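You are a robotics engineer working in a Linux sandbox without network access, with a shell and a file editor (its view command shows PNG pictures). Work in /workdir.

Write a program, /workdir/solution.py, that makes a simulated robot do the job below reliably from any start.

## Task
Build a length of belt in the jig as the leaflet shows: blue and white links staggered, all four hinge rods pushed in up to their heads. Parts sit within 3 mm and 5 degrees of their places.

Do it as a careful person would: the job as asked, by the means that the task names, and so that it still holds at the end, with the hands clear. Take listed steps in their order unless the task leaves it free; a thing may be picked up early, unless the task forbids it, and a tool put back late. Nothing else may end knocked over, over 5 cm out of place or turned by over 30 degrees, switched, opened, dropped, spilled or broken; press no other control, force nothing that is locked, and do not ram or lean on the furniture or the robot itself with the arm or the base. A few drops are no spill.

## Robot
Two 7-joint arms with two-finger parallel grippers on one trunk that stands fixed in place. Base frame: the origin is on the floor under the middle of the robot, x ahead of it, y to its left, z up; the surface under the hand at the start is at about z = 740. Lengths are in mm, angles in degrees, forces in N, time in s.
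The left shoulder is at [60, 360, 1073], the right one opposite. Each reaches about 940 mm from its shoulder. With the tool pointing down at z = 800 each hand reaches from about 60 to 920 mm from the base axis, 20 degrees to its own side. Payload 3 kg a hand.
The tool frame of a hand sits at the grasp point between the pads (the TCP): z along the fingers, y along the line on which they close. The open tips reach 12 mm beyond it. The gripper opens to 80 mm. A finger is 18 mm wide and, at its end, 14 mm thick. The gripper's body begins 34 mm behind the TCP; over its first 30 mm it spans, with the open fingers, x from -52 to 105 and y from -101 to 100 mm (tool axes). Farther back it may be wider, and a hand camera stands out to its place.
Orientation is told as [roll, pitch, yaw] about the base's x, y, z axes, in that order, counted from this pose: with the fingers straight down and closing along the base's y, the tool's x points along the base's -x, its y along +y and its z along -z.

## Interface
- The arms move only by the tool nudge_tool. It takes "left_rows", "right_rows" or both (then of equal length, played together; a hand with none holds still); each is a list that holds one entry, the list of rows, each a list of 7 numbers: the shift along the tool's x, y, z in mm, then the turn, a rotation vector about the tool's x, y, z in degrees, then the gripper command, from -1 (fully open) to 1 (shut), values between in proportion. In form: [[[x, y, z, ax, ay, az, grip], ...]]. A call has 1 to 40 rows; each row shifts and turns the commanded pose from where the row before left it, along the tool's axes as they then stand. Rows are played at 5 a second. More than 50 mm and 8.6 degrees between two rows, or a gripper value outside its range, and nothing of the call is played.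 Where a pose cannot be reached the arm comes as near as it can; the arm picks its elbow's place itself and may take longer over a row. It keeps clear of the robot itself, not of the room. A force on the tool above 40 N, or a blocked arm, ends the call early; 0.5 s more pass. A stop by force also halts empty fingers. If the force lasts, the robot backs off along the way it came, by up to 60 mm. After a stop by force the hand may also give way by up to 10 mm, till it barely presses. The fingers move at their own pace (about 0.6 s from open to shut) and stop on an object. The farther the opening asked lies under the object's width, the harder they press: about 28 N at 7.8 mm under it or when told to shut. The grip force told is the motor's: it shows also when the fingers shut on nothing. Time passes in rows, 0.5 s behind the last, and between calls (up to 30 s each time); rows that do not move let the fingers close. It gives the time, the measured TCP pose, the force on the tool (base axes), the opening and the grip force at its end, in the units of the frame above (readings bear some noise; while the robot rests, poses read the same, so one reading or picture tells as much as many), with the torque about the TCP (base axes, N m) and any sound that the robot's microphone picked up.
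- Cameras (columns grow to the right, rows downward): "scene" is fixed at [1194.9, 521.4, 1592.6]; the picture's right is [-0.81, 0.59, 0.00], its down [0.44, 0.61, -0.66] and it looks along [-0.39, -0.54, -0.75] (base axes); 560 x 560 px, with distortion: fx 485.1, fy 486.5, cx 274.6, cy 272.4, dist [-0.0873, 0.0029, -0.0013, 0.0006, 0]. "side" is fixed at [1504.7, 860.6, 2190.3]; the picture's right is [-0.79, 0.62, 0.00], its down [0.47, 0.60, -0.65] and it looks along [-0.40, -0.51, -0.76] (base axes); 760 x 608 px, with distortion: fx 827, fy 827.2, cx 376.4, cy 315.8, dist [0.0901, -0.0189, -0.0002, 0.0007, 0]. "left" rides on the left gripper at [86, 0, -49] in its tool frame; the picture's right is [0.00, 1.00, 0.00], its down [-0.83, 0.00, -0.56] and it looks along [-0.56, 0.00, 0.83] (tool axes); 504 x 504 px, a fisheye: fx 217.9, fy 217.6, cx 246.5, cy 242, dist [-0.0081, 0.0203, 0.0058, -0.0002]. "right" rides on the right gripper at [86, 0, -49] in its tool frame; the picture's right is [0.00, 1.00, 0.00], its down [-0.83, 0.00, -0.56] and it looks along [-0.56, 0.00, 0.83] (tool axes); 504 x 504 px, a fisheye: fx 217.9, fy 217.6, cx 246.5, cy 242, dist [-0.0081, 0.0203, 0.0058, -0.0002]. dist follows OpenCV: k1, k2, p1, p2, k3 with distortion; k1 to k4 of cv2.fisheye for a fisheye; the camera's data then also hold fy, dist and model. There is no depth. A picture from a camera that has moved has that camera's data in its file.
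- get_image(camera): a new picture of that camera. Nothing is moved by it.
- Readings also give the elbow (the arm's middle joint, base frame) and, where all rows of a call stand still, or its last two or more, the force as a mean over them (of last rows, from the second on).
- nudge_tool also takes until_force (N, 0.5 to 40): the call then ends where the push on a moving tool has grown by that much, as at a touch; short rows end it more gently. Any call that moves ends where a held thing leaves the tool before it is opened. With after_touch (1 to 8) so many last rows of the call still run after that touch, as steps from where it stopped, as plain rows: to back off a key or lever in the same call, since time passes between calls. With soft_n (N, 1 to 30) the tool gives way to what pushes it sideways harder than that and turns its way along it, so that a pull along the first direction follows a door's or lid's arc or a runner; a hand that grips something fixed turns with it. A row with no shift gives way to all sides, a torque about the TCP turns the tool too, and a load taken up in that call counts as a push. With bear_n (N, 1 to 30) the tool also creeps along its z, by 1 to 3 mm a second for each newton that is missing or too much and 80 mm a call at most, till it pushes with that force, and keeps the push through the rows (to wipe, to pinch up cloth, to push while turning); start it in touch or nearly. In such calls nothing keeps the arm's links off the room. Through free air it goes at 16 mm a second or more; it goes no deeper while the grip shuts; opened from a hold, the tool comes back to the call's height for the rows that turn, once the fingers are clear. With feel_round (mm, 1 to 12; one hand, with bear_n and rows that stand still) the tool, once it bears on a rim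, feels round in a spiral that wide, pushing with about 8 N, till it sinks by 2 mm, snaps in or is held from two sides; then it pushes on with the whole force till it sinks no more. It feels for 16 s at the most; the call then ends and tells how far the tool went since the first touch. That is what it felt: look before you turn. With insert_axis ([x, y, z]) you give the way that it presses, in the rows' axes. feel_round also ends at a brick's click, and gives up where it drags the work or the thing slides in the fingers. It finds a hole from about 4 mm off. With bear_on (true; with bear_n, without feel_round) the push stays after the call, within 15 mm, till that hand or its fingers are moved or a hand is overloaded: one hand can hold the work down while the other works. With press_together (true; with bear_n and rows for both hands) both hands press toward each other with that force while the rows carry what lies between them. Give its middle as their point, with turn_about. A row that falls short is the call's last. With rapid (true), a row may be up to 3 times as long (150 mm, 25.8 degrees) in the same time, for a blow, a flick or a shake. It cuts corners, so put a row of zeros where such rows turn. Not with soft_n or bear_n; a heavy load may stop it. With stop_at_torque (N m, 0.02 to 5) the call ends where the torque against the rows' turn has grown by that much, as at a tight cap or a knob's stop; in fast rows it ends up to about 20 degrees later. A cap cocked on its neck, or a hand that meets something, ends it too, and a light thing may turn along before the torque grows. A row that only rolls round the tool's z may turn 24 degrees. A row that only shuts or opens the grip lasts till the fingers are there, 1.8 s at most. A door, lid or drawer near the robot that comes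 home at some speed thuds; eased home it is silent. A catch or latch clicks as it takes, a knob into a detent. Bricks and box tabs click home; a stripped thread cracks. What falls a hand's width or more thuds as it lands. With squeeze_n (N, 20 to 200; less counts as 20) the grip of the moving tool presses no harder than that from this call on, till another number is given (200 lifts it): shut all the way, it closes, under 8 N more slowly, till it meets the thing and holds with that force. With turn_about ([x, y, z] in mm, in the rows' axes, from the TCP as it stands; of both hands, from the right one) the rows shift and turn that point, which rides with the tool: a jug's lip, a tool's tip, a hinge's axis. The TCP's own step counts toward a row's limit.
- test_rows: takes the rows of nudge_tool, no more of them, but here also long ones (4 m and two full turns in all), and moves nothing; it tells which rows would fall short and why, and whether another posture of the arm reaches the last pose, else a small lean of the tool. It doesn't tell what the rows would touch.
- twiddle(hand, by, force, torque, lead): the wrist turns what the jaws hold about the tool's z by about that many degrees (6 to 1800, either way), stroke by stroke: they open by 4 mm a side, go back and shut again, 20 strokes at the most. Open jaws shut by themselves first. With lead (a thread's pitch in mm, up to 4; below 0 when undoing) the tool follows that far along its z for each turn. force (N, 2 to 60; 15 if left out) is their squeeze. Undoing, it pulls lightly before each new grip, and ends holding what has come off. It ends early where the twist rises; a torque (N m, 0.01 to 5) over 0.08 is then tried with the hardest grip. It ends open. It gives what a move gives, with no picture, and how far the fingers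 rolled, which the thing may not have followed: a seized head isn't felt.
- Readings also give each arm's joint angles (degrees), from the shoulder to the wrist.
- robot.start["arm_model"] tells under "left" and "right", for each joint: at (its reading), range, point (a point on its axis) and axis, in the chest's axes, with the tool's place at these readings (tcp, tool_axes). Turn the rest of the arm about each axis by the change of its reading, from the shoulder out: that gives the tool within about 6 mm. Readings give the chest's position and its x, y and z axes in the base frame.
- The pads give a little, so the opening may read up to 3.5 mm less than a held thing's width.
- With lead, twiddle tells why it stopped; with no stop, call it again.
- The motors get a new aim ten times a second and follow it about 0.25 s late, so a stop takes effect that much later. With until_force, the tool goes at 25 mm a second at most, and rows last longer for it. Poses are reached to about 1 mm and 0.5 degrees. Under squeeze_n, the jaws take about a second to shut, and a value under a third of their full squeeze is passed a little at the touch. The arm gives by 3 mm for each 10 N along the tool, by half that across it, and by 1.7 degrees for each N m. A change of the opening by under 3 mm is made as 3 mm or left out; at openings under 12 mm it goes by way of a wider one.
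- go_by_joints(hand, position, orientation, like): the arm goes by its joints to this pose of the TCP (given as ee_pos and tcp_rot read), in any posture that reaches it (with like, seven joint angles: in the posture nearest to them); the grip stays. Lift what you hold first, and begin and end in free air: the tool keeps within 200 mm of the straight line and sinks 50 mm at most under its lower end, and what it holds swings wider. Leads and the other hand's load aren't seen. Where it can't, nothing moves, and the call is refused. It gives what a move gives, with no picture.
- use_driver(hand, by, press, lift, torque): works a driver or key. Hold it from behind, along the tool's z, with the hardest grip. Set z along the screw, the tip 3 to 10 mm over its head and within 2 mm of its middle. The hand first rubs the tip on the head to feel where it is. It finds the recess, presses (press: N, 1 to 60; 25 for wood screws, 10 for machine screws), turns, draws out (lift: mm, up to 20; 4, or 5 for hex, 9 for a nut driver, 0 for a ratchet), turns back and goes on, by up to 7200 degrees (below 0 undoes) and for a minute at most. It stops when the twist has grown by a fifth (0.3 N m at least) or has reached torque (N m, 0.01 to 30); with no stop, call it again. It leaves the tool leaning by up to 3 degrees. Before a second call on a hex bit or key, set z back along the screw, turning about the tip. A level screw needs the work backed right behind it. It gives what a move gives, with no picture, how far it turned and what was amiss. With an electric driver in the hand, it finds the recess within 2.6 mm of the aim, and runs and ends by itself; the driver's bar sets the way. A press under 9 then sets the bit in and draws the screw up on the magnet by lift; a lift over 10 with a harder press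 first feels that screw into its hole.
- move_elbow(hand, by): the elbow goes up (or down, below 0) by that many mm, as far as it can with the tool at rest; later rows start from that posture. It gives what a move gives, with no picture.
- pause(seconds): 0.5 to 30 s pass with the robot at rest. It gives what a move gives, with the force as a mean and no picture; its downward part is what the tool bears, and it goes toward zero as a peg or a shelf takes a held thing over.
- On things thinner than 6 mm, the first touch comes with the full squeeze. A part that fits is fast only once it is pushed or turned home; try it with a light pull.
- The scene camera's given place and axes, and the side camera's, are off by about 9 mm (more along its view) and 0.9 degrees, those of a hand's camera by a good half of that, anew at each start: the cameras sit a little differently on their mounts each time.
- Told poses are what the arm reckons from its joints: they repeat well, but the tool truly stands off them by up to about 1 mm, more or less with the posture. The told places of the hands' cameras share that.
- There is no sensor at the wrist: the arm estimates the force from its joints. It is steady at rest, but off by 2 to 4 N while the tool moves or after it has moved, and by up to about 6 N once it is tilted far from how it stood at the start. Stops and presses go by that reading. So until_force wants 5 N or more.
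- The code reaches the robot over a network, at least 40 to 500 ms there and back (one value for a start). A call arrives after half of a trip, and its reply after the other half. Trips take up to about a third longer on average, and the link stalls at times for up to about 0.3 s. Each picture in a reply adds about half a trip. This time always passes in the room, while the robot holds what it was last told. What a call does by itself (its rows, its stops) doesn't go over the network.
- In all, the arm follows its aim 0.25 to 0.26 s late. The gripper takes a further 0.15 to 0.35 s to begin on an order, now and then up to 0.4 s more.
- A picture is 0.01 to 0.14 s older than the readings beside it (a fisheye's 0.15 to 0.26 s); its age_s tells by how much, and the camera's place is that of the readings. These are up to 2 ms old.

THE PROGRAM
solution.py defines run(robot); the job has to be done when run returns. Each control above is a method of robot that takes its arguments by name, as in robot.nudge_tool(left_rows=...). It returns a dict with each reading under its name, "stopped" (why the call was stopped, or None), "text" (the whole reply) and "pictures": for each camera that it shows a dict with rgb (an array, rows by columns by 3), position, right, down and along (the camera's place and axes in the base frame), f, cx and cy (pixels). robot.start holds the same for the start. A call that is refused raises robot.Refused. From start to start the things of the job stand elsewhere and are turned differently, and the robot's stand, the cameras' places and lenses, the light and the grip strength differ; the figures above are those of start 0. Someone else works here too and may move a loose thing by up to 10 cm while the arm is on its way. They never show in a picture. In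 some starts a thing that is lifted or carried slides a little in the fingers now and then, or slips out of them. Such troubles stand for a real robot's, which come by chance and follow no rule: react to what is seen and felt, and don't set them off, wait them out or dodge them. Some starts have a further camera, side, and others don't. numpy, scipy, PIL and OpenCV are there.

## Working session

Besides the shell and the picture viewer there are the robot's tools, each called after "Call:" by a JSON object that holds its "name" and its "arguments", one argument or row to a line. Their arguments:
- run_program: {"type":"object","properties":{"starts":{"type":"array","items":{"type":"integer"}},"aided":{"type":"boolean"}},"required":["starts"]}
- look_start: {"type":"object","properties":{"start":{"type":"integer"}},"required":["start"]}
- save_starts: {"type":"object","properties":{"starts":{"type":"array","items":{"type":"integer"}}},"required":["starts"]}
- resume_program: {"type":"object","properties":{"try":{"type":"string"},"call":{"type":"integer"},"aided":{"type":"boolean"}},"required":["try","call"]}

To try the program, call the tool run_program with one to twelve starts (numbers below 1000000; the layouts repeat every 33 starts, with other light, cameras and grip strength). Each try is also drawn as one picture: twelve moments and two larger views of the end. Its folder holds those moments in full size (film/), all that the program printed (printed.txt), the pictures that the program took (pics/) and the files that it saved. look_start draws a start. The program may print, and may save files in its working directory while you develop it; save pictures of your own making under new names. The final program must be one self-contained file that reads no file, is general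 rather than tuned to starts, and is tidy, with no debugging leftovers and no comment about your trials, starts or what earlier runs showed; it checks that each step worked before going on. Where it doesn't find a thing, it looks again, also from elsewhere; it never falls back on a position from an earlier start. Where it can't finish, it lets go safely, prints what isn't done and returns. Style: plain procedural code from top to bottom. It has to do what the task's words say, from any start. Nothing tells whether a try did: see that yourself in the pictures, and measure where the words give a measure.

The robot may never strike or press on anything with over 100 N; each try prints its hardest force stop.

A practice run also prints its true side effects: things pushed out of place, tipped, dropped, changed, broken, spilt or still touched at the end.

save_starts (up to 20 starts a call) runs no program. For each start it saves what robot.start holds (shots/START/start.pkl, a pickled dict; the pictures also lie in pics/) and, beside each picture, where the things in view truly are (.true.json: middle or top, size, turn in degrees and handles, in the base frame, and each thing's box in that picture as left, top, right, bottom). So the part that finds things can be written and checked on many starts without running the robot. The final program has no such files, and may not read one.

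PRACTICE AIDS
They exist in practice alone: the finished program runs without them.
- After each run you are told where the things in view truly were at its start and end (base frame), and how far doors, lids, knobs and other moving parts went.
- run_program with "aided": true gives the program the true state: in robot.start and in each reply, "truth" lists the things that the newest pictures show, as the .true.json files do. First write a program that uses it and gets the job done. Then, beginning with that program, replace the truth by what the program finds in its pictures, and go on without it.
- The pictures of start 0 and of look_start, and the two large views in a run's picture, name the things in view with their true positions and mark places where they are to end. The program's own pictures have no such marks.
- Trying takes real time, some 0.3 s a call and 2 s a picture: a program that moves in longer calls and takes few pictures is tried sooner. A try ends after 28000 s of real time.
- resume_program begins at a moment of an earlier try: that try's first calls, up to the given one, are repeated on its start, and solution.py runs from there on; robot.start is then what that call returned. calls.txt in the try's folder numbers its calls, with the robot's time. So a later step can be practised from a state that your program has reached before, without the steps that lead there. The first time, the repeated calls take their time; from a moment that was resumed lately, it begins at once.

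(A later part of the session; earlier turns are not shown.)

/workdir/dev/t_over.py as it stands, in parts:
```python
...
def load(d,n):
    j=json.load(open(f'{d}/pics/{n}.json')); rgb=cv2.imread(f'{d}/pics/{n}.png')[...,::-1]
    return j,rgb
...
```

Call:
{"name": "run_program", "arguments": {
  "starts": [307,313,32,305,318,311]
}}

```text
start 307: the program ran to its end; ended at 1388 s after 805 calls; force stops 0; side effects: none; picture: runs/034_start307/film.png
truly, at the start (base frame, mm): long belt link middle [415.0, 127.0, 754.0], turned 45.0 degrees; short belt link middle [883.0, 333.0, 754.0], turned 0.0 degrees; long belt link middle [568.0, 222.0, 754.0], turned -90.0 degrees; short belt link middle [714.0, 408.0, 754.0], turned 75.0 degrees; long belt link middle [696.0, 245.0, 754.0], turned -149.0 degrees; short belt link middle [590.0, 331.0, 754.0], turned 114.0 degrees; long belt link middle [778.0, -382.0, 754.0], turned -169.0 degrees; short belt link middle [484.0, -105.0, 754.0], turned -147.0 degrees; hinge rod middle [476.0, -363.0, 759.0], turned -53.0 degrees; hinge rod middle [503.0, -342.0, 759.0], turned -53.0 degrees; hinge rod middle [530.0, -321.0, 759.0], turned -53.0 degrees; hinge rod middle [557.0, -301.0, 759.0], turned -53.0 degrees; rod rest middle [513.0, -327.0, 750.0], turned -53.0 degrees
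truly, at the end (base frame, mm): long belt link middle [621.0, 5.0, 784.0], turned 90.0 degrees; short belt link middle [883.0, 333.0, 754.0], turned 0.0 degrees; long belt link middle [583.0, 55.0, 784.0], turned -90.0 degrees; short belt link middle [714.0, 408.0, 754.0], turned 75.0 degrees; long belt link middle [553.0, 369.0, 788.0], turned 136.0 degrees; short belt link middle [583.0, -20.0, 784.0], turned 90.0 degrees; long belt link middle [652.0, -447.0, 788.0], turned 72.0 degrees; short belt link middle [622.0, 80.0, 784.0], turned 90.0 degrees; hinge rod middle [476.0, -363.0, 759.0], turned -53.0 degrees; hinge rod middle [503.0, -342.0, 759.0], turned -53.0 degrees; hinge rod middle [530.0, -321.0, 759.0], turned -53.0 degrees; hinge rod middle [557.0, -301.0, 759.0], turned -53.0 degrees; rod rest middle [513.0, -327.0, 750.0], turned -53.0 degrees
Not done: the blue link of row 3 is not in its place.
Not done: the white link of row 3 is not in its place.
Not done: the white link of row 4 is not in its place.
Not done: the blue link of row 4 is not in its place.
Not done: the rod behind row 1 is not pushed home.
Not done: the rod behind row 2 is not pushed home.
Not done: the rod behind row 3 is not pushed home.
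Not done: the rod behind row 4 is not pushed home.
real time 3360 cpu 1161

start 313: the program ran to its end; ended at 1357 s after 853 calls; force stops 0; side effects: none; picture: runs/034_start313/film.png
truly, at the start (base frame, mm): long belt link middle [802.0, -168.0, 754.0], turned 92.0 degrees; short belt link middle [875.0, -376.0, 754.0], turned 64.0 degrees; long belt link middle [504.0, -307.0, 754.0], turned -77.0 degrees; short belt link middle [800.0, -288.0, 754.0], turned -95.0 degrees; long belt link middle [654.0, -151.0, 754.0], turned 2.0 degrees; short belt link middle [876.0, -43.0, 754.0], turned -94.0 degrees; long belt link middle [549.0, 432.0, 754.0], turned -97.0 degrees; short belt link middle [767.0, 181.0, 754.0], turned 105.0 degrees; hinge rod middle [873.0, 374.0, 759.0], turned 93.0 degrees; hinge rod middle [839.0, 372.0, 759.0], turned 93.0 degrees; hinge rod middle [805.0, 370.0, 759.0], turned 93.0 degrees; hinge rod middle [771.0, 368.0, 759.0], turned 93.0 degrees; belt leaflet middle [425.0, 10.0, 873.0], turned 83.0 degrees; rod rest middle [822.0, 365.0, 750.0], turned 93.0 degrees
truly, at the end (base frame, mm): long belt link middle [837.0, -38.0, 753.0], turned 97.0 degrees; short belt link middle [691.0, 71.0, 784.0], turned 91.0 degrees; long belt link middle [729.0, 46.0, 784.0], turned -90.0 degrees; short belt link middle [729.0, -30.0, 784.0], turned -90.0 degrees; long belt link middle [691.0, -5.0, 784.0], turned 91.0 degrees; short belt link middle [929.0, 38.0, 754.0], turned -98.0 degrees; long belt link middle [767.0, -5.0, 784.0], turned -90.0 degrees; short belt link middle [767.0, 70.0, 784.0], turned 90.0 degrees; hinge rod middle [873.0, 374.0, 759.0], turned 93.0 degrees; hinge rod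 middle [839.0, 372.0, 759.0], turned 93.0 degrees; hinge rod middle [805.0, 370.0, 759.0], turned 93.0 degrees; hinge rod middle [771.0, 368.0, 759.0], turned 93.0 degrees
Not done: the white link of row 4 is not in its place.
Not done: the blue link of row 4 is not in its place.
Not done: the rod behind row 1 is not pushed home.
Not done: the rod behind row 2 is not pushed home.
Not done: the rod behind row 3 is not pushed home.
Not done: the rod behind row 4 is not pushed home.
real time 1892 cpu 382

start 32: the program ran to its end; ended at 1445 s after 737 calls; force stops 0; side effects: none; picture: runs/034_start32/film.png
truly, at the start (base frame, mm): long belt link middle [386.0, 65.0, 754.0], turned -129.0 degrees; short belt link middle [358.0, 243.0, 754.0], turned 171.0 degrees; long belt link middle [573.0, 225.0, 754.0], turned -102.0 degrees; short belt link middle [363.0, 315.0, 754.0], turned 4.0 degrees; long belt link middle [530.0, 458.0, 754.0], turned 43.0 degrees; short belt link middle [722.0, 219.0, 754.0], turned 160.0 degrees; long belt link middle [694.0, -109.0, 754.0], turned -52.0 degrees; short belt link middle [539.0, -104.0, 754.0], turned 63.0 degrees; hinge rod middle [445.0, -319.0, 759.0], turned -69.0 degrees; hinge rod middle [476.0, -307.0, 759.0], turned -69.0 degrees; hinge rod middle [508.0, -294.0, 759.0], turned -69.0 degrees; hinge rod middle [540.0, -282.0, 759.0], turned -69.0 degrees; rod rest middle [490.0, -295.0, 750.0], turned -69.0 degrees; belt leaflet middle [905.0, -33.0, 873.0], turned -90.0 degrees
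truly, at the end (base frame, mm): long belt link middle [365.0, 106.0, 788.0], turned -135.0 degrees; short belt link middle [358.0, 243.0, 754.0], turned 171.0 degrees; long belt link middle [533.0, 105.0, 784.0], turned 90.0 degrees; short belt link middle [363.0, 315.0, 754.0], turned 4.0 degrees; long belt link middle [572.0, 54.0, 784.0], turned -90.0 degrees; short belt link middle [570.0, 130.0, 784.0], turned 90.0 degrees; long belt link middle [558.0, -113.0, 788.0], turned 135.0 degrees; short belt link middle [534.0, 30.0, 784.0], turned 90.0 degrees; hinge rod middle [445.0, -319.0, 759.0], turned -69.0 degrees; hinge rod middle [476.0, -307.0, 759.0], turned -69.0 degrees; hinge rod middle [508.0, -294.0, 759.0], turned -69.0 degrees; hinge rod middle [540.0, -282.0, 759.0], turned -69.0 degrees; rod rest middle [490.0, -295.0, 750.0], turned -69.0 degrees
Not done: the blue link of row 3 is not in its place.
Not done: the white link of row 3 is not in its place.
Not done: the white link of row 4 is not in its place.
Not done: the blue link of row 4 is not in its place.
Not done: the rod behind row 1 is not pushed home.
Not done: the rod behind row 2 is not pushed home.
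Not done: the rod behind row 3 is not pushed home.
Not done: the rod behind row 4 is not pushed home.
real time 3360 cpu 1168

start 305: the program ran to its end; ended at 1754 s after 956 calls; force stops 1, the hardest at 54 N; side effects: none; picture: runs/034_start305/film.png
truly, at the start (base frame, mm): long belt link middle [700.0, -260.0, 754.0], turned -13.0 degrees; short belt link middle [834.0, -279.0, 754.0], turned 56.0 degrees; long belt link middle [701.0, -372.0, 754.0], turned -145.0 degrees; short belt link middle [564.0, -265.0, 754.0], turned 55.0 degrees; long belt link middle [555.0, -154.0, 754.0], turned 87.0 degrees; short belt link middle [756.0, -157.0, 754.0], turned 67.0 degrees; long belt link middle [766.0, 206.0, 754.0], turned 165.0 degrees; short belt link middle [646.0, -152.0, 754.0], turned -169.0 degrees; hinge rod middle [840.0, 418.0, 759.0], turned 113.0 degrees; hinge rod middle [809.0, 405.0, 759.0], turned 113.0 degrees; hinge rod middle [778.0, 391.0, 759.0], turned 113.0 degrees; hinge rod middle [747.0, 378.0, 759.0], turned 113.0 degrees; belt leaflet middle [396.0, 81.0, 873.0], turned 87.0 degrees
truly, at the end (base frame, mm): long belt link middle [767.0, -4.0, 784.0], turned -90.0 degrees; short belt link middle [834.0, -279.0, 754.0], turned 56.0 degrees; long belt link middle [506.0, -373.0, 788.0], turned -45.0 degrees; short belt link middle [729.0, -29.0, 784.0], turned 90.0 degrees; long belt link middle [489.0, -214.0, 788.0], turned 137.0 degrees; short belt link middle [756.0, -157.0, 754.0], turned 67.0 degrees; long belt link middle [729.0, 45.0, 784.0], turned 90.0 degrees; short belt link middle [767.0, 70.0, 784.0], turned 90.0 degrees; hinge rod middle [840.0, 418.0, 759.0], turned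 113.0 degrees; hinge rod middle [809.0, 405.0, 759.0], turned 113.0 degrees; hinge rod middle [778.0, 391.0, 759.0], turned 113.0 degrees; hinge rod middle [747.0, 378.0, 759.0], turned 113.0 degrees
Not done: the blue link of row 3 is not in its place.
Not done: the white link of row 3 is not in its place.
Not done: the white link of row 4 is not in its place.
Not done: the blue link of row 4 is not in its place.
Not done: the rod behind row 1 is not pushed home.
Not done: the rod behind row 2 is not pushed home.
Not done: the rod behind row 3 is not pushed home.
Not done: the rod behind row 4 is not pushed home.
real time 3860 cpu 1345

start 318: the program ran to its end; ended at 1427 s after 837 calls; force stops 0; side effects: none; picture: runs/034_start318/film.png
truly, at the start (base frame, mm): long belt link middle [447.0, 141.0, 754.0], turned -117.0 degrees; short belt link middle [439.0, 280.0, 754.0], turned -121.0 degrees; long belt link middle [855.0, 360.0, 754.0], turned -15.0 degrees; short belt link middle [596.0, 401.0, 754.0], turned -122.0 degrees; long belt link middle [692.0, 256.0, 754.0], turned -86.0 degrees; short belt link middle [694.0, 397.0, 754.0], turned -148.0 degrees; long belt link middle [403.0, -357.0, 754.0], turned -66.0 degrees; short belt link middle [424.0, -93.0, 754.0], turned -173.0 degrees; hinge rod middle [608.0, -250.0, 759.0], turned -108.0 degrees; hinge rod middle [640.0, -260.0, 759.0], turned -108.0 degrees; hinge rod middle [672.0, -271.0, 759.0], turned -108.0 degrees; hinge rod middle [705.0, -282.0, 759.0], turned -108.0 degrees; rod rest middle [658.0, -260.0, 750.0], turned -108.0 degrees; belt leaflet middle [943.0, -7.0, 873.0], turned -96.0 degrees
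truly, at the end (base frame, mm): long belt link middle [583.0, 55.0, 784.0], turned -90.0 degrees; short belt link middle [439.0, 280.0, 754.0], turned -121.0 degrees; long belt link middle [472.0, 171.0, 788.0], turned -135.0 degrees; short belt link middle [621.0, 80.0, 784.0], turned 90.0 degrees; long belt link middle [622.0, 5.0, 784.0], turned -90.0 degrees; short belt link middle [694.0, 397.0, 754.0], turned -148.0 degrees; long belt link middle [527.0, -346.0, 788.0], turned -90.0 degrees; short belt link middle [583.0, -20.0, 784.0], turned 90.0 degrees; hinge rod middle [608.0, -250.0, 759.0], turned -108.0 degrees; hinge rod middle [640.0, -260.0, 759.0], turned -108.0 degrees; hinge rod middle [672.0, -271.0, 759.0], turned -108.0 degrees; hinge rod middle [705.0, -282.0, 759.0], turned -108.0 degrees
Not done: the blue link of row 3 is not in its place.
Not done: the white link of row 3 is not in its place.
Not done: the white link of row 4 is not in its place.
Not done: the blue link of row 4 is not in its place.
Not done: the rod behind row 1 is not pushed home.
Not done: the rod behind row 2 is not pushed home.
Not done: the rod behind row 3 is not pushed home.
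Not done: the rod behind row 4 is not pushed home.
real time 3286 cpu 1169

start 311: the program ran to its end; ended at 1498 s after 821 calls; force stops 0; side effects: none; picture: runs/034_start311/film.png
truly, at the start (base frame, mm): long belt link middle [430.0, 105.0, 754.0], turned 47.0 degrees; short belt link middle [655.0, 446.0, 754.0], turned -136.0 degrees; long belt link middle [666.0, 314.0, 754.0], turned -72.0 degrees; short belt link middle [735.0, 186.0, 754.0], turned -156.0 degrees; long belt link middle [498.0, 241.0, 754.0], turned -65.0 degrees; short belt link middle [757.0, 266.0, 754.0], turned 92.0 degrees; long belt link middle [701.0, -147.0, 754.0], turned -70.0 degrees; short belt link middle [462.0, -68.0, 754.0], turned 4.0 degrees; hinge rod middle [444.0, -259.0, 759.0], turned -69.0 degrees; hinge rod middle [476.0, -247.0, 759.0], turned -69.0 degrees; hinge rod middle [508.0, -235.0, 759.0], turned -69.0 degrees; hinge rod middle [539.0, -222.0, 759.0], turned -69.0 degrees; rod rest middle [490.0, -235.0, 750.0], turned -69.0 degrees
truly, at the end (base frame, mm): long belt link middle [583.0, 55.0, 784.0], turned 90.0 degrees; short belt link middle [621.0, 80.0, 784.0], turned 90.0 degrees; long belt link middle [752.0, 405.0, 788.0], turned 90.0 degrees; short belt link middle [583.0, -20.0, 784.0], turned 90.0 degrees; long belt link middle [622.0, 5.0, 784.0], turned -90.0 degrees; short belt link middle [757.0, 266.0, 754.0], turned 92.0 degrees; long belt link middle [609.0, -135.0, 788.0], turned -45.0 degrees; short belt link middle [425.0, -122.0, 754.0], turned 3.0 degrees; hinge rod middle [444.0, -259.0, 759.0], turned -69.0 degrees; hinge rod middle [476.0, -247.0, 759.0], turned -69.0 degrees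; hinge rod middle [508.0, -235.0, 759.0], turned -69.0 degrees; hinge rod middle [539.0, -222.0, 759.0], turned -69.0 degrees; rod rest middle [490.0, -235.0, 750.0], turned -69.0 degrees
Not done: the blue link of row 3 is not in its place.
Not done: the white link of row 3 is not in its place.
Not done: the white link of row 4 is not in its place.
Not done: the blue link of row 4 is not in its place.
Not done: the rod behind row 1 is not pushed home.
Not done: the rod behind row 2 is not pushed home.
Not done: the rod behind row 3 is not pushed home.
Not done: the rod behind row 4 is not pushed home.
real time 3456 cpu 1186
```

```bash
cd /workdir; for s in 307 313 32 305 318 311; do echo == $s; grep -E "TESTFLIP|FALLEN|PLAN . blue on|close blue on|LOST|MISSED|STOP.*limit|NOTE|found blue|gripped [2-5][0-9]" runs/034_start$s/log.txt | awk '/TESTFLIP/{p=1} p' | cut -c1-125 | sed 's/ c[0-9]* / /' | head -24; done
```

```text
== 307
76s #10 l TESTFLIP [696.0 244.8 740.0] [696.2 254.0 740.0] -90.00
130s #11 l LOST blue on rib [696.3 254.0 739.1] [-224.0 56.1 -30.9]
154s #14 l FALLEN blue on back 0.85 [632.6 269.4 740.0] -3.48 0.00
154s #14 l PLAN 0 blue on back [632.6 269.4 740.0] cost 36.28 [0.0 -30.0 0.0] -37.00 to [668.2 226.1 740.0]
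183s #15 l close blue on back [630.8 268.9 740.0] -3.29 moved 1.89 0.61 aslant [1.8 0.3 0.9] [-0.1 -0.0 -0.3] 0.79
190s #15 l gripped 36.50 35.80 [-2.0, -0.8, 1.1]
207s #15 l LOST blue on back [668.0 225.9 742.3] [-195.9 27.8 -27.7]
215s #16  found blue [736.2 240.5 740.0] 148.58 0.73
299s #24 r TESTFLIP [778.3 -382.0 740.0] [667.8 -389.9 740.0] 90.00
335s #25 r LOST blue on rib [668.1 -390.3 738.8] [420.3 28.2 -31.2]
359s #28 r FALLEN blue 0.19 [583.9 -379.7 773.6] 127.32 18.60
583s #48 l TESTFLIP [736.2 240.5 740.0] [584.2 338.1 740.0] -45.00
617s #49 l LOST blue on rib [583.9 337.8 738.9] [-307.7 -56.3 -31.1]
641s #52 l FALLEN blue 0.21 [664.3 397.9 777.0] 24.46 35.72
882s #79 r FALLEN blue 0.29 [611.9 10.5 795.2] 89.76 0.20
1041s #94 l FALLEN blue on rib 0.40 [541.8 381.6 740.0] 127.83 0.00
1190s #109 r FALLEN blue 0.30 [611.8 10.4 795.4] 89.83 0.39
1351s #124 l FALLEN blue 0.30 [584.1 54.5 779.9] 89.63 1.72
== 313
74s #10 l TESTFLIP [548.9 431.8 740.0] [598.2 299.9 740.0] 90.00
107s call 54 NOTE the left forearm leant on something, up to 6 N
128s #11 l LOST blue on rib [597.8 300.1 739.2] [280.2 112.4 -30.8]
152s #14 l FALLEN blue on back 0.81 [652.7 301.3 740.0] -162.54 0.00
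189s #16 l PLAN 0 blue on back [652.7 301.3 740.0] cost 58.42 [-64.5 -0.0 168.0] -37.00 to [626.2 299.9 740.0]
209s #17 l close blue on back [652.5 301.7 740.0] -162.43 moved 0.41 0.93 aslant [-0.0 0.1 0.3] [0.2 -0.1 -0.0] 0.92
216s #17 l gripped 27.90 28.10 [-0.6, 0.3, 1.2]
232s #17 l LOST blue on back [626.6 299.2 741.2] [279.4 83.6 -28.8]
243s #18  found blue [659.7 329.3 740.0] 61.17 0.78
322s #26 r TESTFLIP [503.9 -307.6 740.0] [625.8 -288.1 740.0] -45.00
360s #27 r LOST blue on rib [624.9 -287.5 739.0] [-307.4 84.9 -31.0]
371s #28  found blue [554.9 -215.9 740.0] 135.80 0.67
451s #36 r TESTFLIP [801.0 -169.1 740.0] [765.9 -176.3 740.0] -90.00
491s #37 r LOST blue on rib [766.5 -176.3 739.1] [-196.1 -56.7 -30.9]
518s #40 r FALLEN blue 0.21 [684.9 -163.8 765.1] -2.46 9.82
839s #75 r FALLEN blue on back 0.78 [816.3 -177.9 740.0] 131.50 0.00
839s #75 r PLAN 6 blue on back [816.3 -177.9 740.0] cost 36.82 [-64.5 -0.0 168.0] -37.00 to [793.9 -176.3 740.0]
869s #76 r close blue on back [816.4 -177.4 740.0] 131.40 moved 0.47 0.79 aslant [-0.0 0.0 0.2] [0.1 0.1 0.0] 0.80
875s #76 r gripped 29.80 28.10 [-2.6, 1.1, 5.4]
888s #76 r LOST blue on back [793.9 -175.7 740.6] [-195.5 -84.1 -29.4]
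911s #79 r FALLEN blue on back 0.69 [840.8 -37.0 740.0] 96.83 0.00
911s #79 r PLAN 6 blue on back [840.8 -37.0 740.0] cost 118.13 [-11.7 -29.9 -3.1] -37.00 to [681.8 -288.2 740.0]
932s #80 r close blue on back [840.8 -37.0 740.0] 96.73 moved 0.09 0.68 aslant [0.2 -0.0 -0.0] [-0.2 -0.1 0.1] 0.68
936s #80 r MISSED 58.00
== 32
90s #10 l TESTFLIP [386.9 64.6 740.0] [394.1 136.2 740.0] 45.00
153s #11 l LOST blue on rib [394.3 136.4 738.5] [-56.1 -195.8 -31.5]
182s #14 l FALLEN blue 0.20 [470.1 75.2 756.6] 109.99 40.31
427s #34 r TESTFLIP [693.6 -108.7 740.0] [589.9 -143.9 740.0] -45.00
459s #35 r LOST blue on rib [589.5 -143.7 738.8] [223.8 -0.4 -31.2]
488s #38 r FALLEN blue 0.18 [511.3 -229.7 791.8] 37.44 36.74
878s #73 r FALLEN blue 0.30 [569.5 56.0 779.7] 89.77 4.75
1058s #88 l FALLEN blue 0.33 [534.0 104.7 784.4] 90.08 2.21
1230s #103 r FALLEN blue 0.30 [569.6 56.2 780.0] 89.83 4.66
1408s #118 l FALLEN blue on back 0.35 [554.6 -217.8 770.0] -67.92 0.00
== 305
81s #10 r TESTFLIP [701.1 -372.2 740.0] [541.7 -399.9 740.0] -45.00
143s #11 r LOST blue on rib [541.9 -400.2 739.1] [-420.4 167.9 -30.9]
170s #14 r FALLEN blue 0.16 [616.6 -315.4 771.7] 41.15 45.98
405s #34 l TESTFLIP [765.7 205.4 740.0] [598.3 216.1 740.0] -90.00
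436s #35 l LOST blue on rib [598.5 216.5 738.8] [196.4 111.8 -31.2]
461s #38 l FALLEN blue on back 0.77 [562.9 240.5 740.0] -124.47 0.00
575s #50 l PLAN 2 blue on back [562.9 240.5 740.0] cost 30.83 [0.0 -30.0 0.0] -37.00 to [598.3 244.1 740.0]
594s #51 l close blue on back [562.3 239.7 740.0] -124.60 moved 1.01 0.64 aslant [-0.6 0.0 0.2] [-0.2 0.1 0.1] 0.69
601s #51 l gripped 36.10 37.90 [1.7, -0.1, 0.8]
617s #51 l LOST blue on back [599.0 244.3 738.8] [224.2 111.3 -31.2]
626s #52  found blue [574.2 260.6 740.0] 68.18 0.60
641s #54 l FALLEN blue 0.22 [576.7 263.1 753.1] 68.18 13.33
868s #74 r TESTFLIP [555.4 -153.7 740.0] [513.9 -231.8 740.0] -45.00
910s #75 r STOP stopped in row 2 (right hand): the force on the tool passed its limit  [513.1 -228.9 847.1] [505.7 -227.
912s #75 r LOST blue on rib [517.7 -239.9 748.0] [-260.0 192.2 -22.0]
940s #78 r FALLEN blue 0.17 [477.8 -156.2 741.6] 132.50 6.81
1214s #105 r FALLEN blue 0.35 [756.1 -3.1 785.4] 89.95 11.72
1386s #120 l FALLEN blue 0.27 [731.6 45.1 796.7] 89.85 48.52
1545s #135 r FALLEN blue 0.34 [756.0 -3.4 785.2] 89.91 11.49
1717s #150 l FALLEN blue 0.30 [731.4 45.2 796.5] 90.52 52.01
== 318
78s #10 r TESTFLIP [402.9 -357.0 740.0] [527.8 -389.8 740.0] -90.00
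142s #11 r LOST blue on rib [527.3 -389.9 738.7] [420.0 -112.5 -31.3]
166s #14 r FALLEN blue 0.30 [612.1 -307.2 785.2] 12.48 34.82
387s #34 l TESTFLIP [854.1 359.1 740.0] [500.0 198.2 740.0] 45.00
424s #35 l LOST blue on rib [500.4 197.9 751.4] [-167.8 -139.6 -18.6]
449s #38 l FALLEN blue 0.25 [565.6 122.7 792.6] 84.40 11.83
600s call 342 NOTE stopped (left hand): the held thing left the tool; the commanded pose is now the measured one
601s #51 l LOST white [612.3 346.8 778.3] [-316.7 -27.8 8.3]
921s #88 r FALLEN blue 0.29 [620.1 6.6 781.4] 89.34 2.84
1082s #103 l FALLEN blue 0.30 [582.1 54.9 779.3] 89.91 3.63
1233s #118 r FALLEN blue 0.32 [585.3 56.1 779.9] 89.53 0.97
1391s #133 l FALLEN blue 0.31 [611.5 51.8 788.0] 90.66 15.62
== 311
85s #10 r TESTFLIP [700.8 -146.4 740.0] [640.0 -166.1 740.0] -45.00
157s #11 r LOST blue on rib [639.9 -165.9 738.7] [195.8 -0.1 -31.3]
183s #14 r FALLEN blue 0.21 [559.0 -196.1 783.6] 123.92 52.57
528s #48 l TESTFLIP [666.4 313.7 740.0] [752.5 449.8 740.0] 90.00
560s #49 l LOST blue on rib [752.7 450.0 739.1] [-420.2 112.2 -30.9]
586s #52 l FALLEN blue 0.21 [675.7 460.2 751.6] 43.68 4.82
954s #87 r FALLEN blue 0.30 [583.0 54.8 780.8] 89.74 5.11
1127s #102 l FALLEN blue 0.29 [619.7 4.6 781.2] 91.63 3.21
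1289s #117 r FALLEN blue 0.31 [583.0 55.2 780.7] 89.61 5.21
1462s #132 l FALLEN blue 0.30 [619.5 4.4 781.0] 91.24 3.23
```

View /workdir/runs/034_start313/film.png

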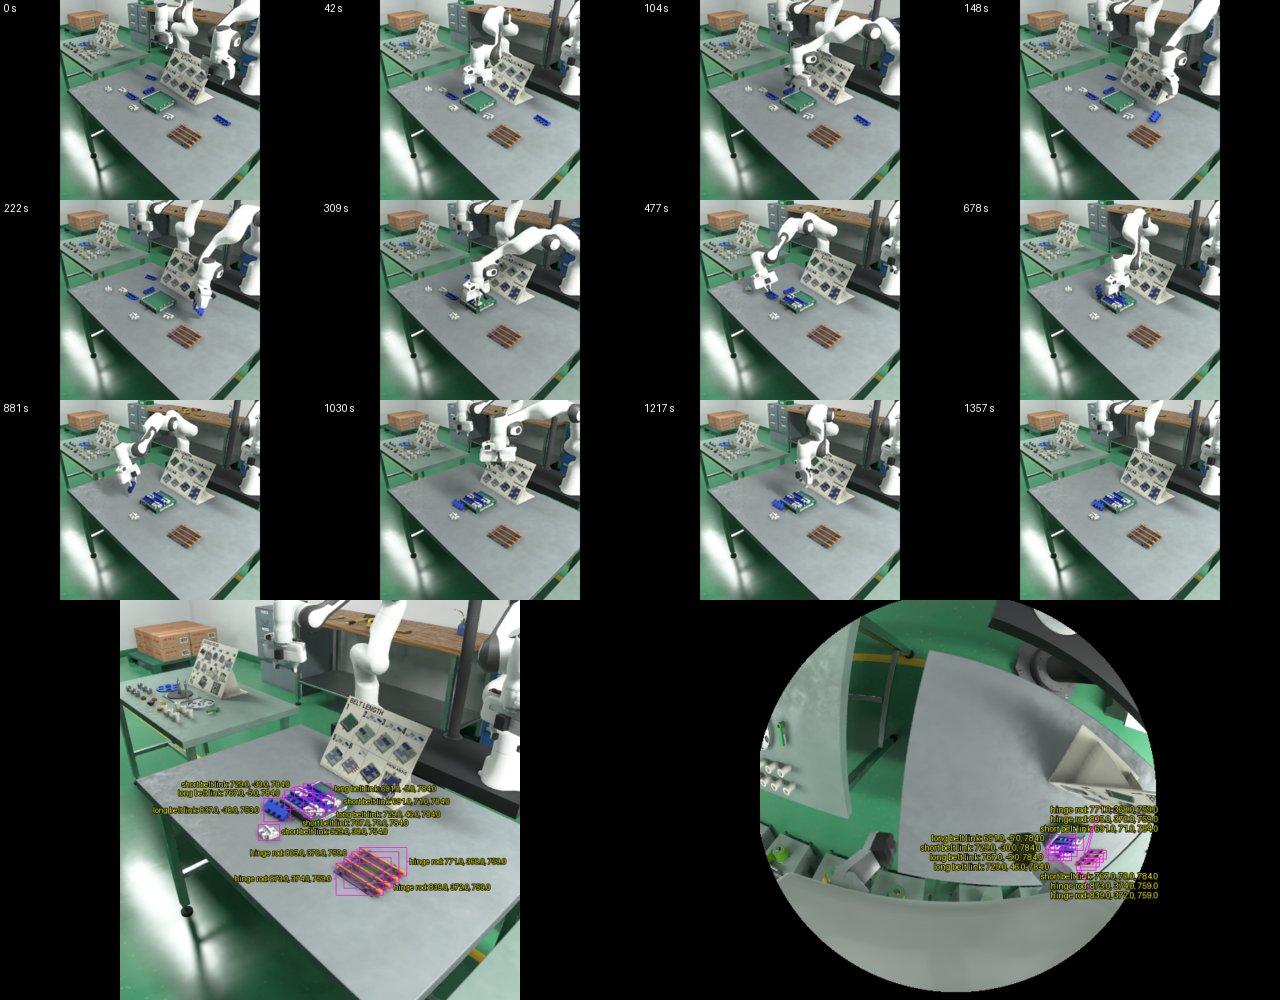

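```bash
cd /workdir; grep -n -B7 -A3 "leant" runs/034_start313/log.txt | cut -c1-200; echo; grep -n -B9 -A3 "STOP stopped in row 2" runs/034_start305/log.txt | cut -c1-220; grep "leaflet" runs/034_start305/log.txt runs/034_start313/log.txt | cut -c1-160; echo; sed -n '/^869s/,/^911s/p' runs/034_start313/log.txt | cut -c1-200; python3 - <<'E'
import pickle
for s,cs in ((313,(53,54,55)),(305,())):
    st,C=pickle.load(open(f'/workdir/runs/034_start{s}/calls.pkl','rb'))
    if s==305: cs=[i+1 for i,c in enumerate(C) if c[2]['stopped'] and 'limit' in c[2]['stopped']]; cs=[cs[0]-1,cs[0]]
    for c in cs:
        r=C[c-1][2]; h='left' if s==313 else 'right'
        print(s,c,C[c-1][0],r[h+'_ee_pos'],r[h+'_tcp_rot'],r[h+'_joint angles'],r[h+'_wrist_force'],r['stopped'], r['text'][:300].replace('\n',' | ') if r['stopped'] else '')
E
```

```text
65-74s c52 #10  found rod [800.6 443.0 759.1] 93.25 0.62
66-74s c52 #10  found white [767.4 180.5 740.0] 105.22 0.74
67-74s c52 #10  found white [875.9 -43.4 740.0] 85.83 0.60
68-74s c52 #10  found white [800.0 -289.6 740.0] 85.22 0.55
69-74s c52 #10  found white [874.8 -377.1 740.0] 62.33 0.43
70-74s c52 #10 l TESTFLIP [548.9 431.8 740.0] [598.2 299.9 740.0] 90.00
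71-74s c52 #10 l travel [544.3 397.2 816.1] -97.63 rows 19 top 871.00 swing 0 lift 0 berth 16
72:107s call 54 NOTE the left forearm leant on something, up to 6 N
73-107s c54 #10 l   stride 0 16 18 [-0.5 -0.1 0.1] [0.3 -0.2 -0.4 0.2 0.2 -0.5 -0.1] 
74-108s c55 #10 l   stride 16 18 18 [-0.2 0.1 0.3] [0.1 -0.1 -0.2 0.1 0.3 -0.2 -0.2] 
75-109s c57 #11 l close blue [549.4 431.3 740.0] 82.53 moved 0.74 0.80 aslant [0.0 -0.3 -0.1] [-1.7 0.1 0.1] 0.89

370-892s c502 #75 r gripped 5.20 38.30 [0.7, -1.0, 1.3]
371-892s c502 #75 r travel [509.7 -227.6 864.3] -45.00 rows 33 top 874.55 swing 0 lift 0 berth 16
372-896s c504 #75 r   stride 0 5 32 [0.2 -0.3 -0.3] [-1.3 0.1 1.1 0.0 -1.4 -0.2 0.9] 
373-898s c505 #75 r   stride 5 11 32 [0.3 -0.1 -0.5] [-0.2 0.1 0.2 0.0 -0.2 -0.0 0.0] 
374-900s c506 #75 r   stride 11 15 32 [-0.2 0.2 -0.4] [1.1 0.1 -1.2 -0.0 0.5 0.1 -0.2] 
375-901s c507 #75 r   stride 15 18 32 [-0.3 0.1 -0.2] [1.5 0.0 -1.6 0.0 0.7 0.0 -0.5] 
376-903s c508 #75 r   stride 18 22 32 [0.6 0.5 0.3] [0.2 0.0 -0.2 -0.1 0.1 0.1 -0.0] 
377-904s c509 #75 r   stride 22 27 32 [0.2 -0.2 0.0] [0.1 0.1 -0.1 -0.2 -0.1 0.1 -0.1] 
378-905s c510 #75 r   stride 27 32 32 [0.1 -0.5 0.2] [-0.9 -0.1 1.0 0.0 -0.4 -0.4 0.3] 
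379:910s c514 #75 r STOP stopped in row 2 (right hand): the force on the tool passed its limit  [513.1 -228.9 847.1] [505.7 -227.2 830.0] [2.8, -1.1, 1.7]
380-910s c514 #75 r settled 2 [3.4 -1.3 6.8] [-4.9 -0.9 0.4] aim [3.4 -1.3 6.8]
381-912s c515 #75 r STOP stopped in row 6 (right hand): the force on the tool changed by as muc [512.2 -228.2 835.5] [513.1 -228.9 827.3] [1.0, -0.3, 2.2]
382-912s c515 #75 r LOST blue on rib [517.7 -239.9 748.0] [-260.0 192.2 -22.0]
runs/034_start305/log.txt:31s c23 #4  jig [705.6 19.4 772.3] 89.69 0.62 leaflet [487.6 76.7 740.0] 86.69
runs/034_start305/log.txt:81s c52 #10  leaflet [492.1 76.2 740.0] 87.45
runs/034_start313/log.txt:28s c23 #4  jig [706.6 15.3 773.3] 89.23 0.74 leaflet [518.6 -1.3 740.0] 82.23
runs/034_start313/log.txt:74s c52 #10  leaflet [520.0 -0.0 740.0] 82.96

869s c540 #76 r close blue on back [816.4 -177.4 740.0] 131.40 moved 0.47 0.79 aslant [-0.0 0.0 0.2] [0.1 0.1 0.0] 0.80
870s c541 #76 r settled 0 [-0.0 -0.3 -0.2] [-0.1 -0.1 -0.0] aim [0.0 -0.0 0.0]
874s c542 #76 r down 0.91 [-0.0 0.1 -0.9]
875s c543 #76 r gripped 29.80 28.10 [-2.6, 1.1, 5.4]
875s c543 #76 r travel [793.9 -160.5 861.7] 90.00 rows 20 top 870.48 swing 0 lift 0 berth 16
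879s c545 #76 r   stride 0 7 19 [0.4 -0.3 0.8] [-1.2 -0.1 1.7 0.2 -1.4 -0.3 0.6] 
880s c546 #76 r   stride 7 9 19 [-0.5 0.6 -0.4] [-0.9 -0.0 1.5 0.2 -1.5 -0.4 0.7] 
881s c547 #76 r   stride 9 11 19 [-0.0 0.3 -0.3] [0.4 0.2 -0.6 -0.3 0.5 0.4 -0.3] 
882s c548 #76 r   stride 11 14 19 [0.2 0.3 -0.2] [-1.5 0.1 2.5 0.1 -1.9 -0.8 0.7] 
884s c549 #76 r   stride 14 19 19 [-0.1 -0.4 0.5] [-1.6 0.1 2.4 -0.0 -2.0 -0.9 0.4] 
886s c551 #76 r settled 0 [0.1 0.2 -0.0] [-0.1 0.1 0.2] aim [0.0 -0.0 -0.0]
888s c552 #76 r LOST blue on back [793.9 -175.7 740.6] [-195.5 -84.1 -29.4]
892s c554 #76 r FIND AGAIN blue on back [793.9 -175.7 740.6]
892s c554 #76 r travel [772.0 -206.1 896.0] 54.09 rows 14 top 896.00 swing 0 lift 0 berth 16
896s c556 #76 r   stride 0 13 13 [-0.3 0.3 0.0] [0.4 0.0 -0.5 -0.1 0.3 0.2 -0.0] 
897s c558 #77 r travel [824.3 -197.7 896.0] 144.09 rows 13 top 896.00 swing 0 lift 0 berth 16
901s c560 #77 r   stride 0 12 12 [-0.2 -0.1 -0.3] [-1.0 0.1 1.7 -0.2 -1.5 0.2 0.5] 
902s c562 #78 r travel [763.6 -153.7 896.0] -35.91 rows 24 top 896.00 swing 0 lift 0 berth 16
908s c564 #78 r   stride 0 16 23 [0.0 0.4 -0.1] [-0.2 -0.1 0.3 0.1 -0.5 -0.2 0.5] 
910s c565 #78 r   stride 16 23 23 [0.3 0.9 0.7] [0.4 0.1 -0.4 -0.2 0.4 0.0 -0.1] 
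911s c567 #79 r FALLEN blue on back 0.69 [840.8 -37.0 740.0] 96.83 0.00
313 53 nudge_tool [717.8, 16.9, 871.4] [-0.2, 0.1, -167.9] [28.0, 47.8, -0.6, 76.2, 0.3, 56.1, -140.5] [0.1, -1.4, -2.4] None 
313 54 go_by_joints [563.1, 354.9, 822.3] [0.1, 39.7, -105.5] [9.4, 21.7, -0.5, 132.7, -67.2, 43.3, -38.6] [1.3, -1.4, -2.8] None 
313 55 go_by_joints [544.1, 397.3, 816.4] [0.0, 44.7, -97.5] [6.8, 22.5, -0.2, 133.6, -68.5, 49.1, -32.4] [1.0, -1.5, -1.4] None 
305 513 nudge_tool [511.4, -227.1, 847.3] [-19.0, 81.9, -63.6] [-2.9, 46.8, 0.1, 99.7, 43.6, 107.4, 25.3] [4.7, 0.5, 37.8] None 
305 514 nudge_tool [513.1, -228.9, 847.1] [-19.8, 81.4, -64.3] [-2.9, 46.6, 0.1, 99.6, 43.3, 107.1, 25.6] [2.8, -1.1, 1.7] stopped in row 2 (right hand): the force on the tool passed its limit at 54 N (the readings are from after the stop); the commanded pose is now the measured one clock: 910.5 | left_ee_pos: [430.9, 498.8, 1069.4] | left_tcp_rot: [-0.1, 0.2, -15.1] | left_wrist_force: [0.2, 0.0, 1.1] | left_wrist_torque: [0.0, 0.04, 0.09] | left_opening: 16.4 | left_grasp_force: 0.1 | left_joint angles: [-20.6, -26.5, 0.0, 145.7, 0.0, 61.0, -35.7] | left_elbow: [-2.8, 335.9, 1393.1] | right_ee
```

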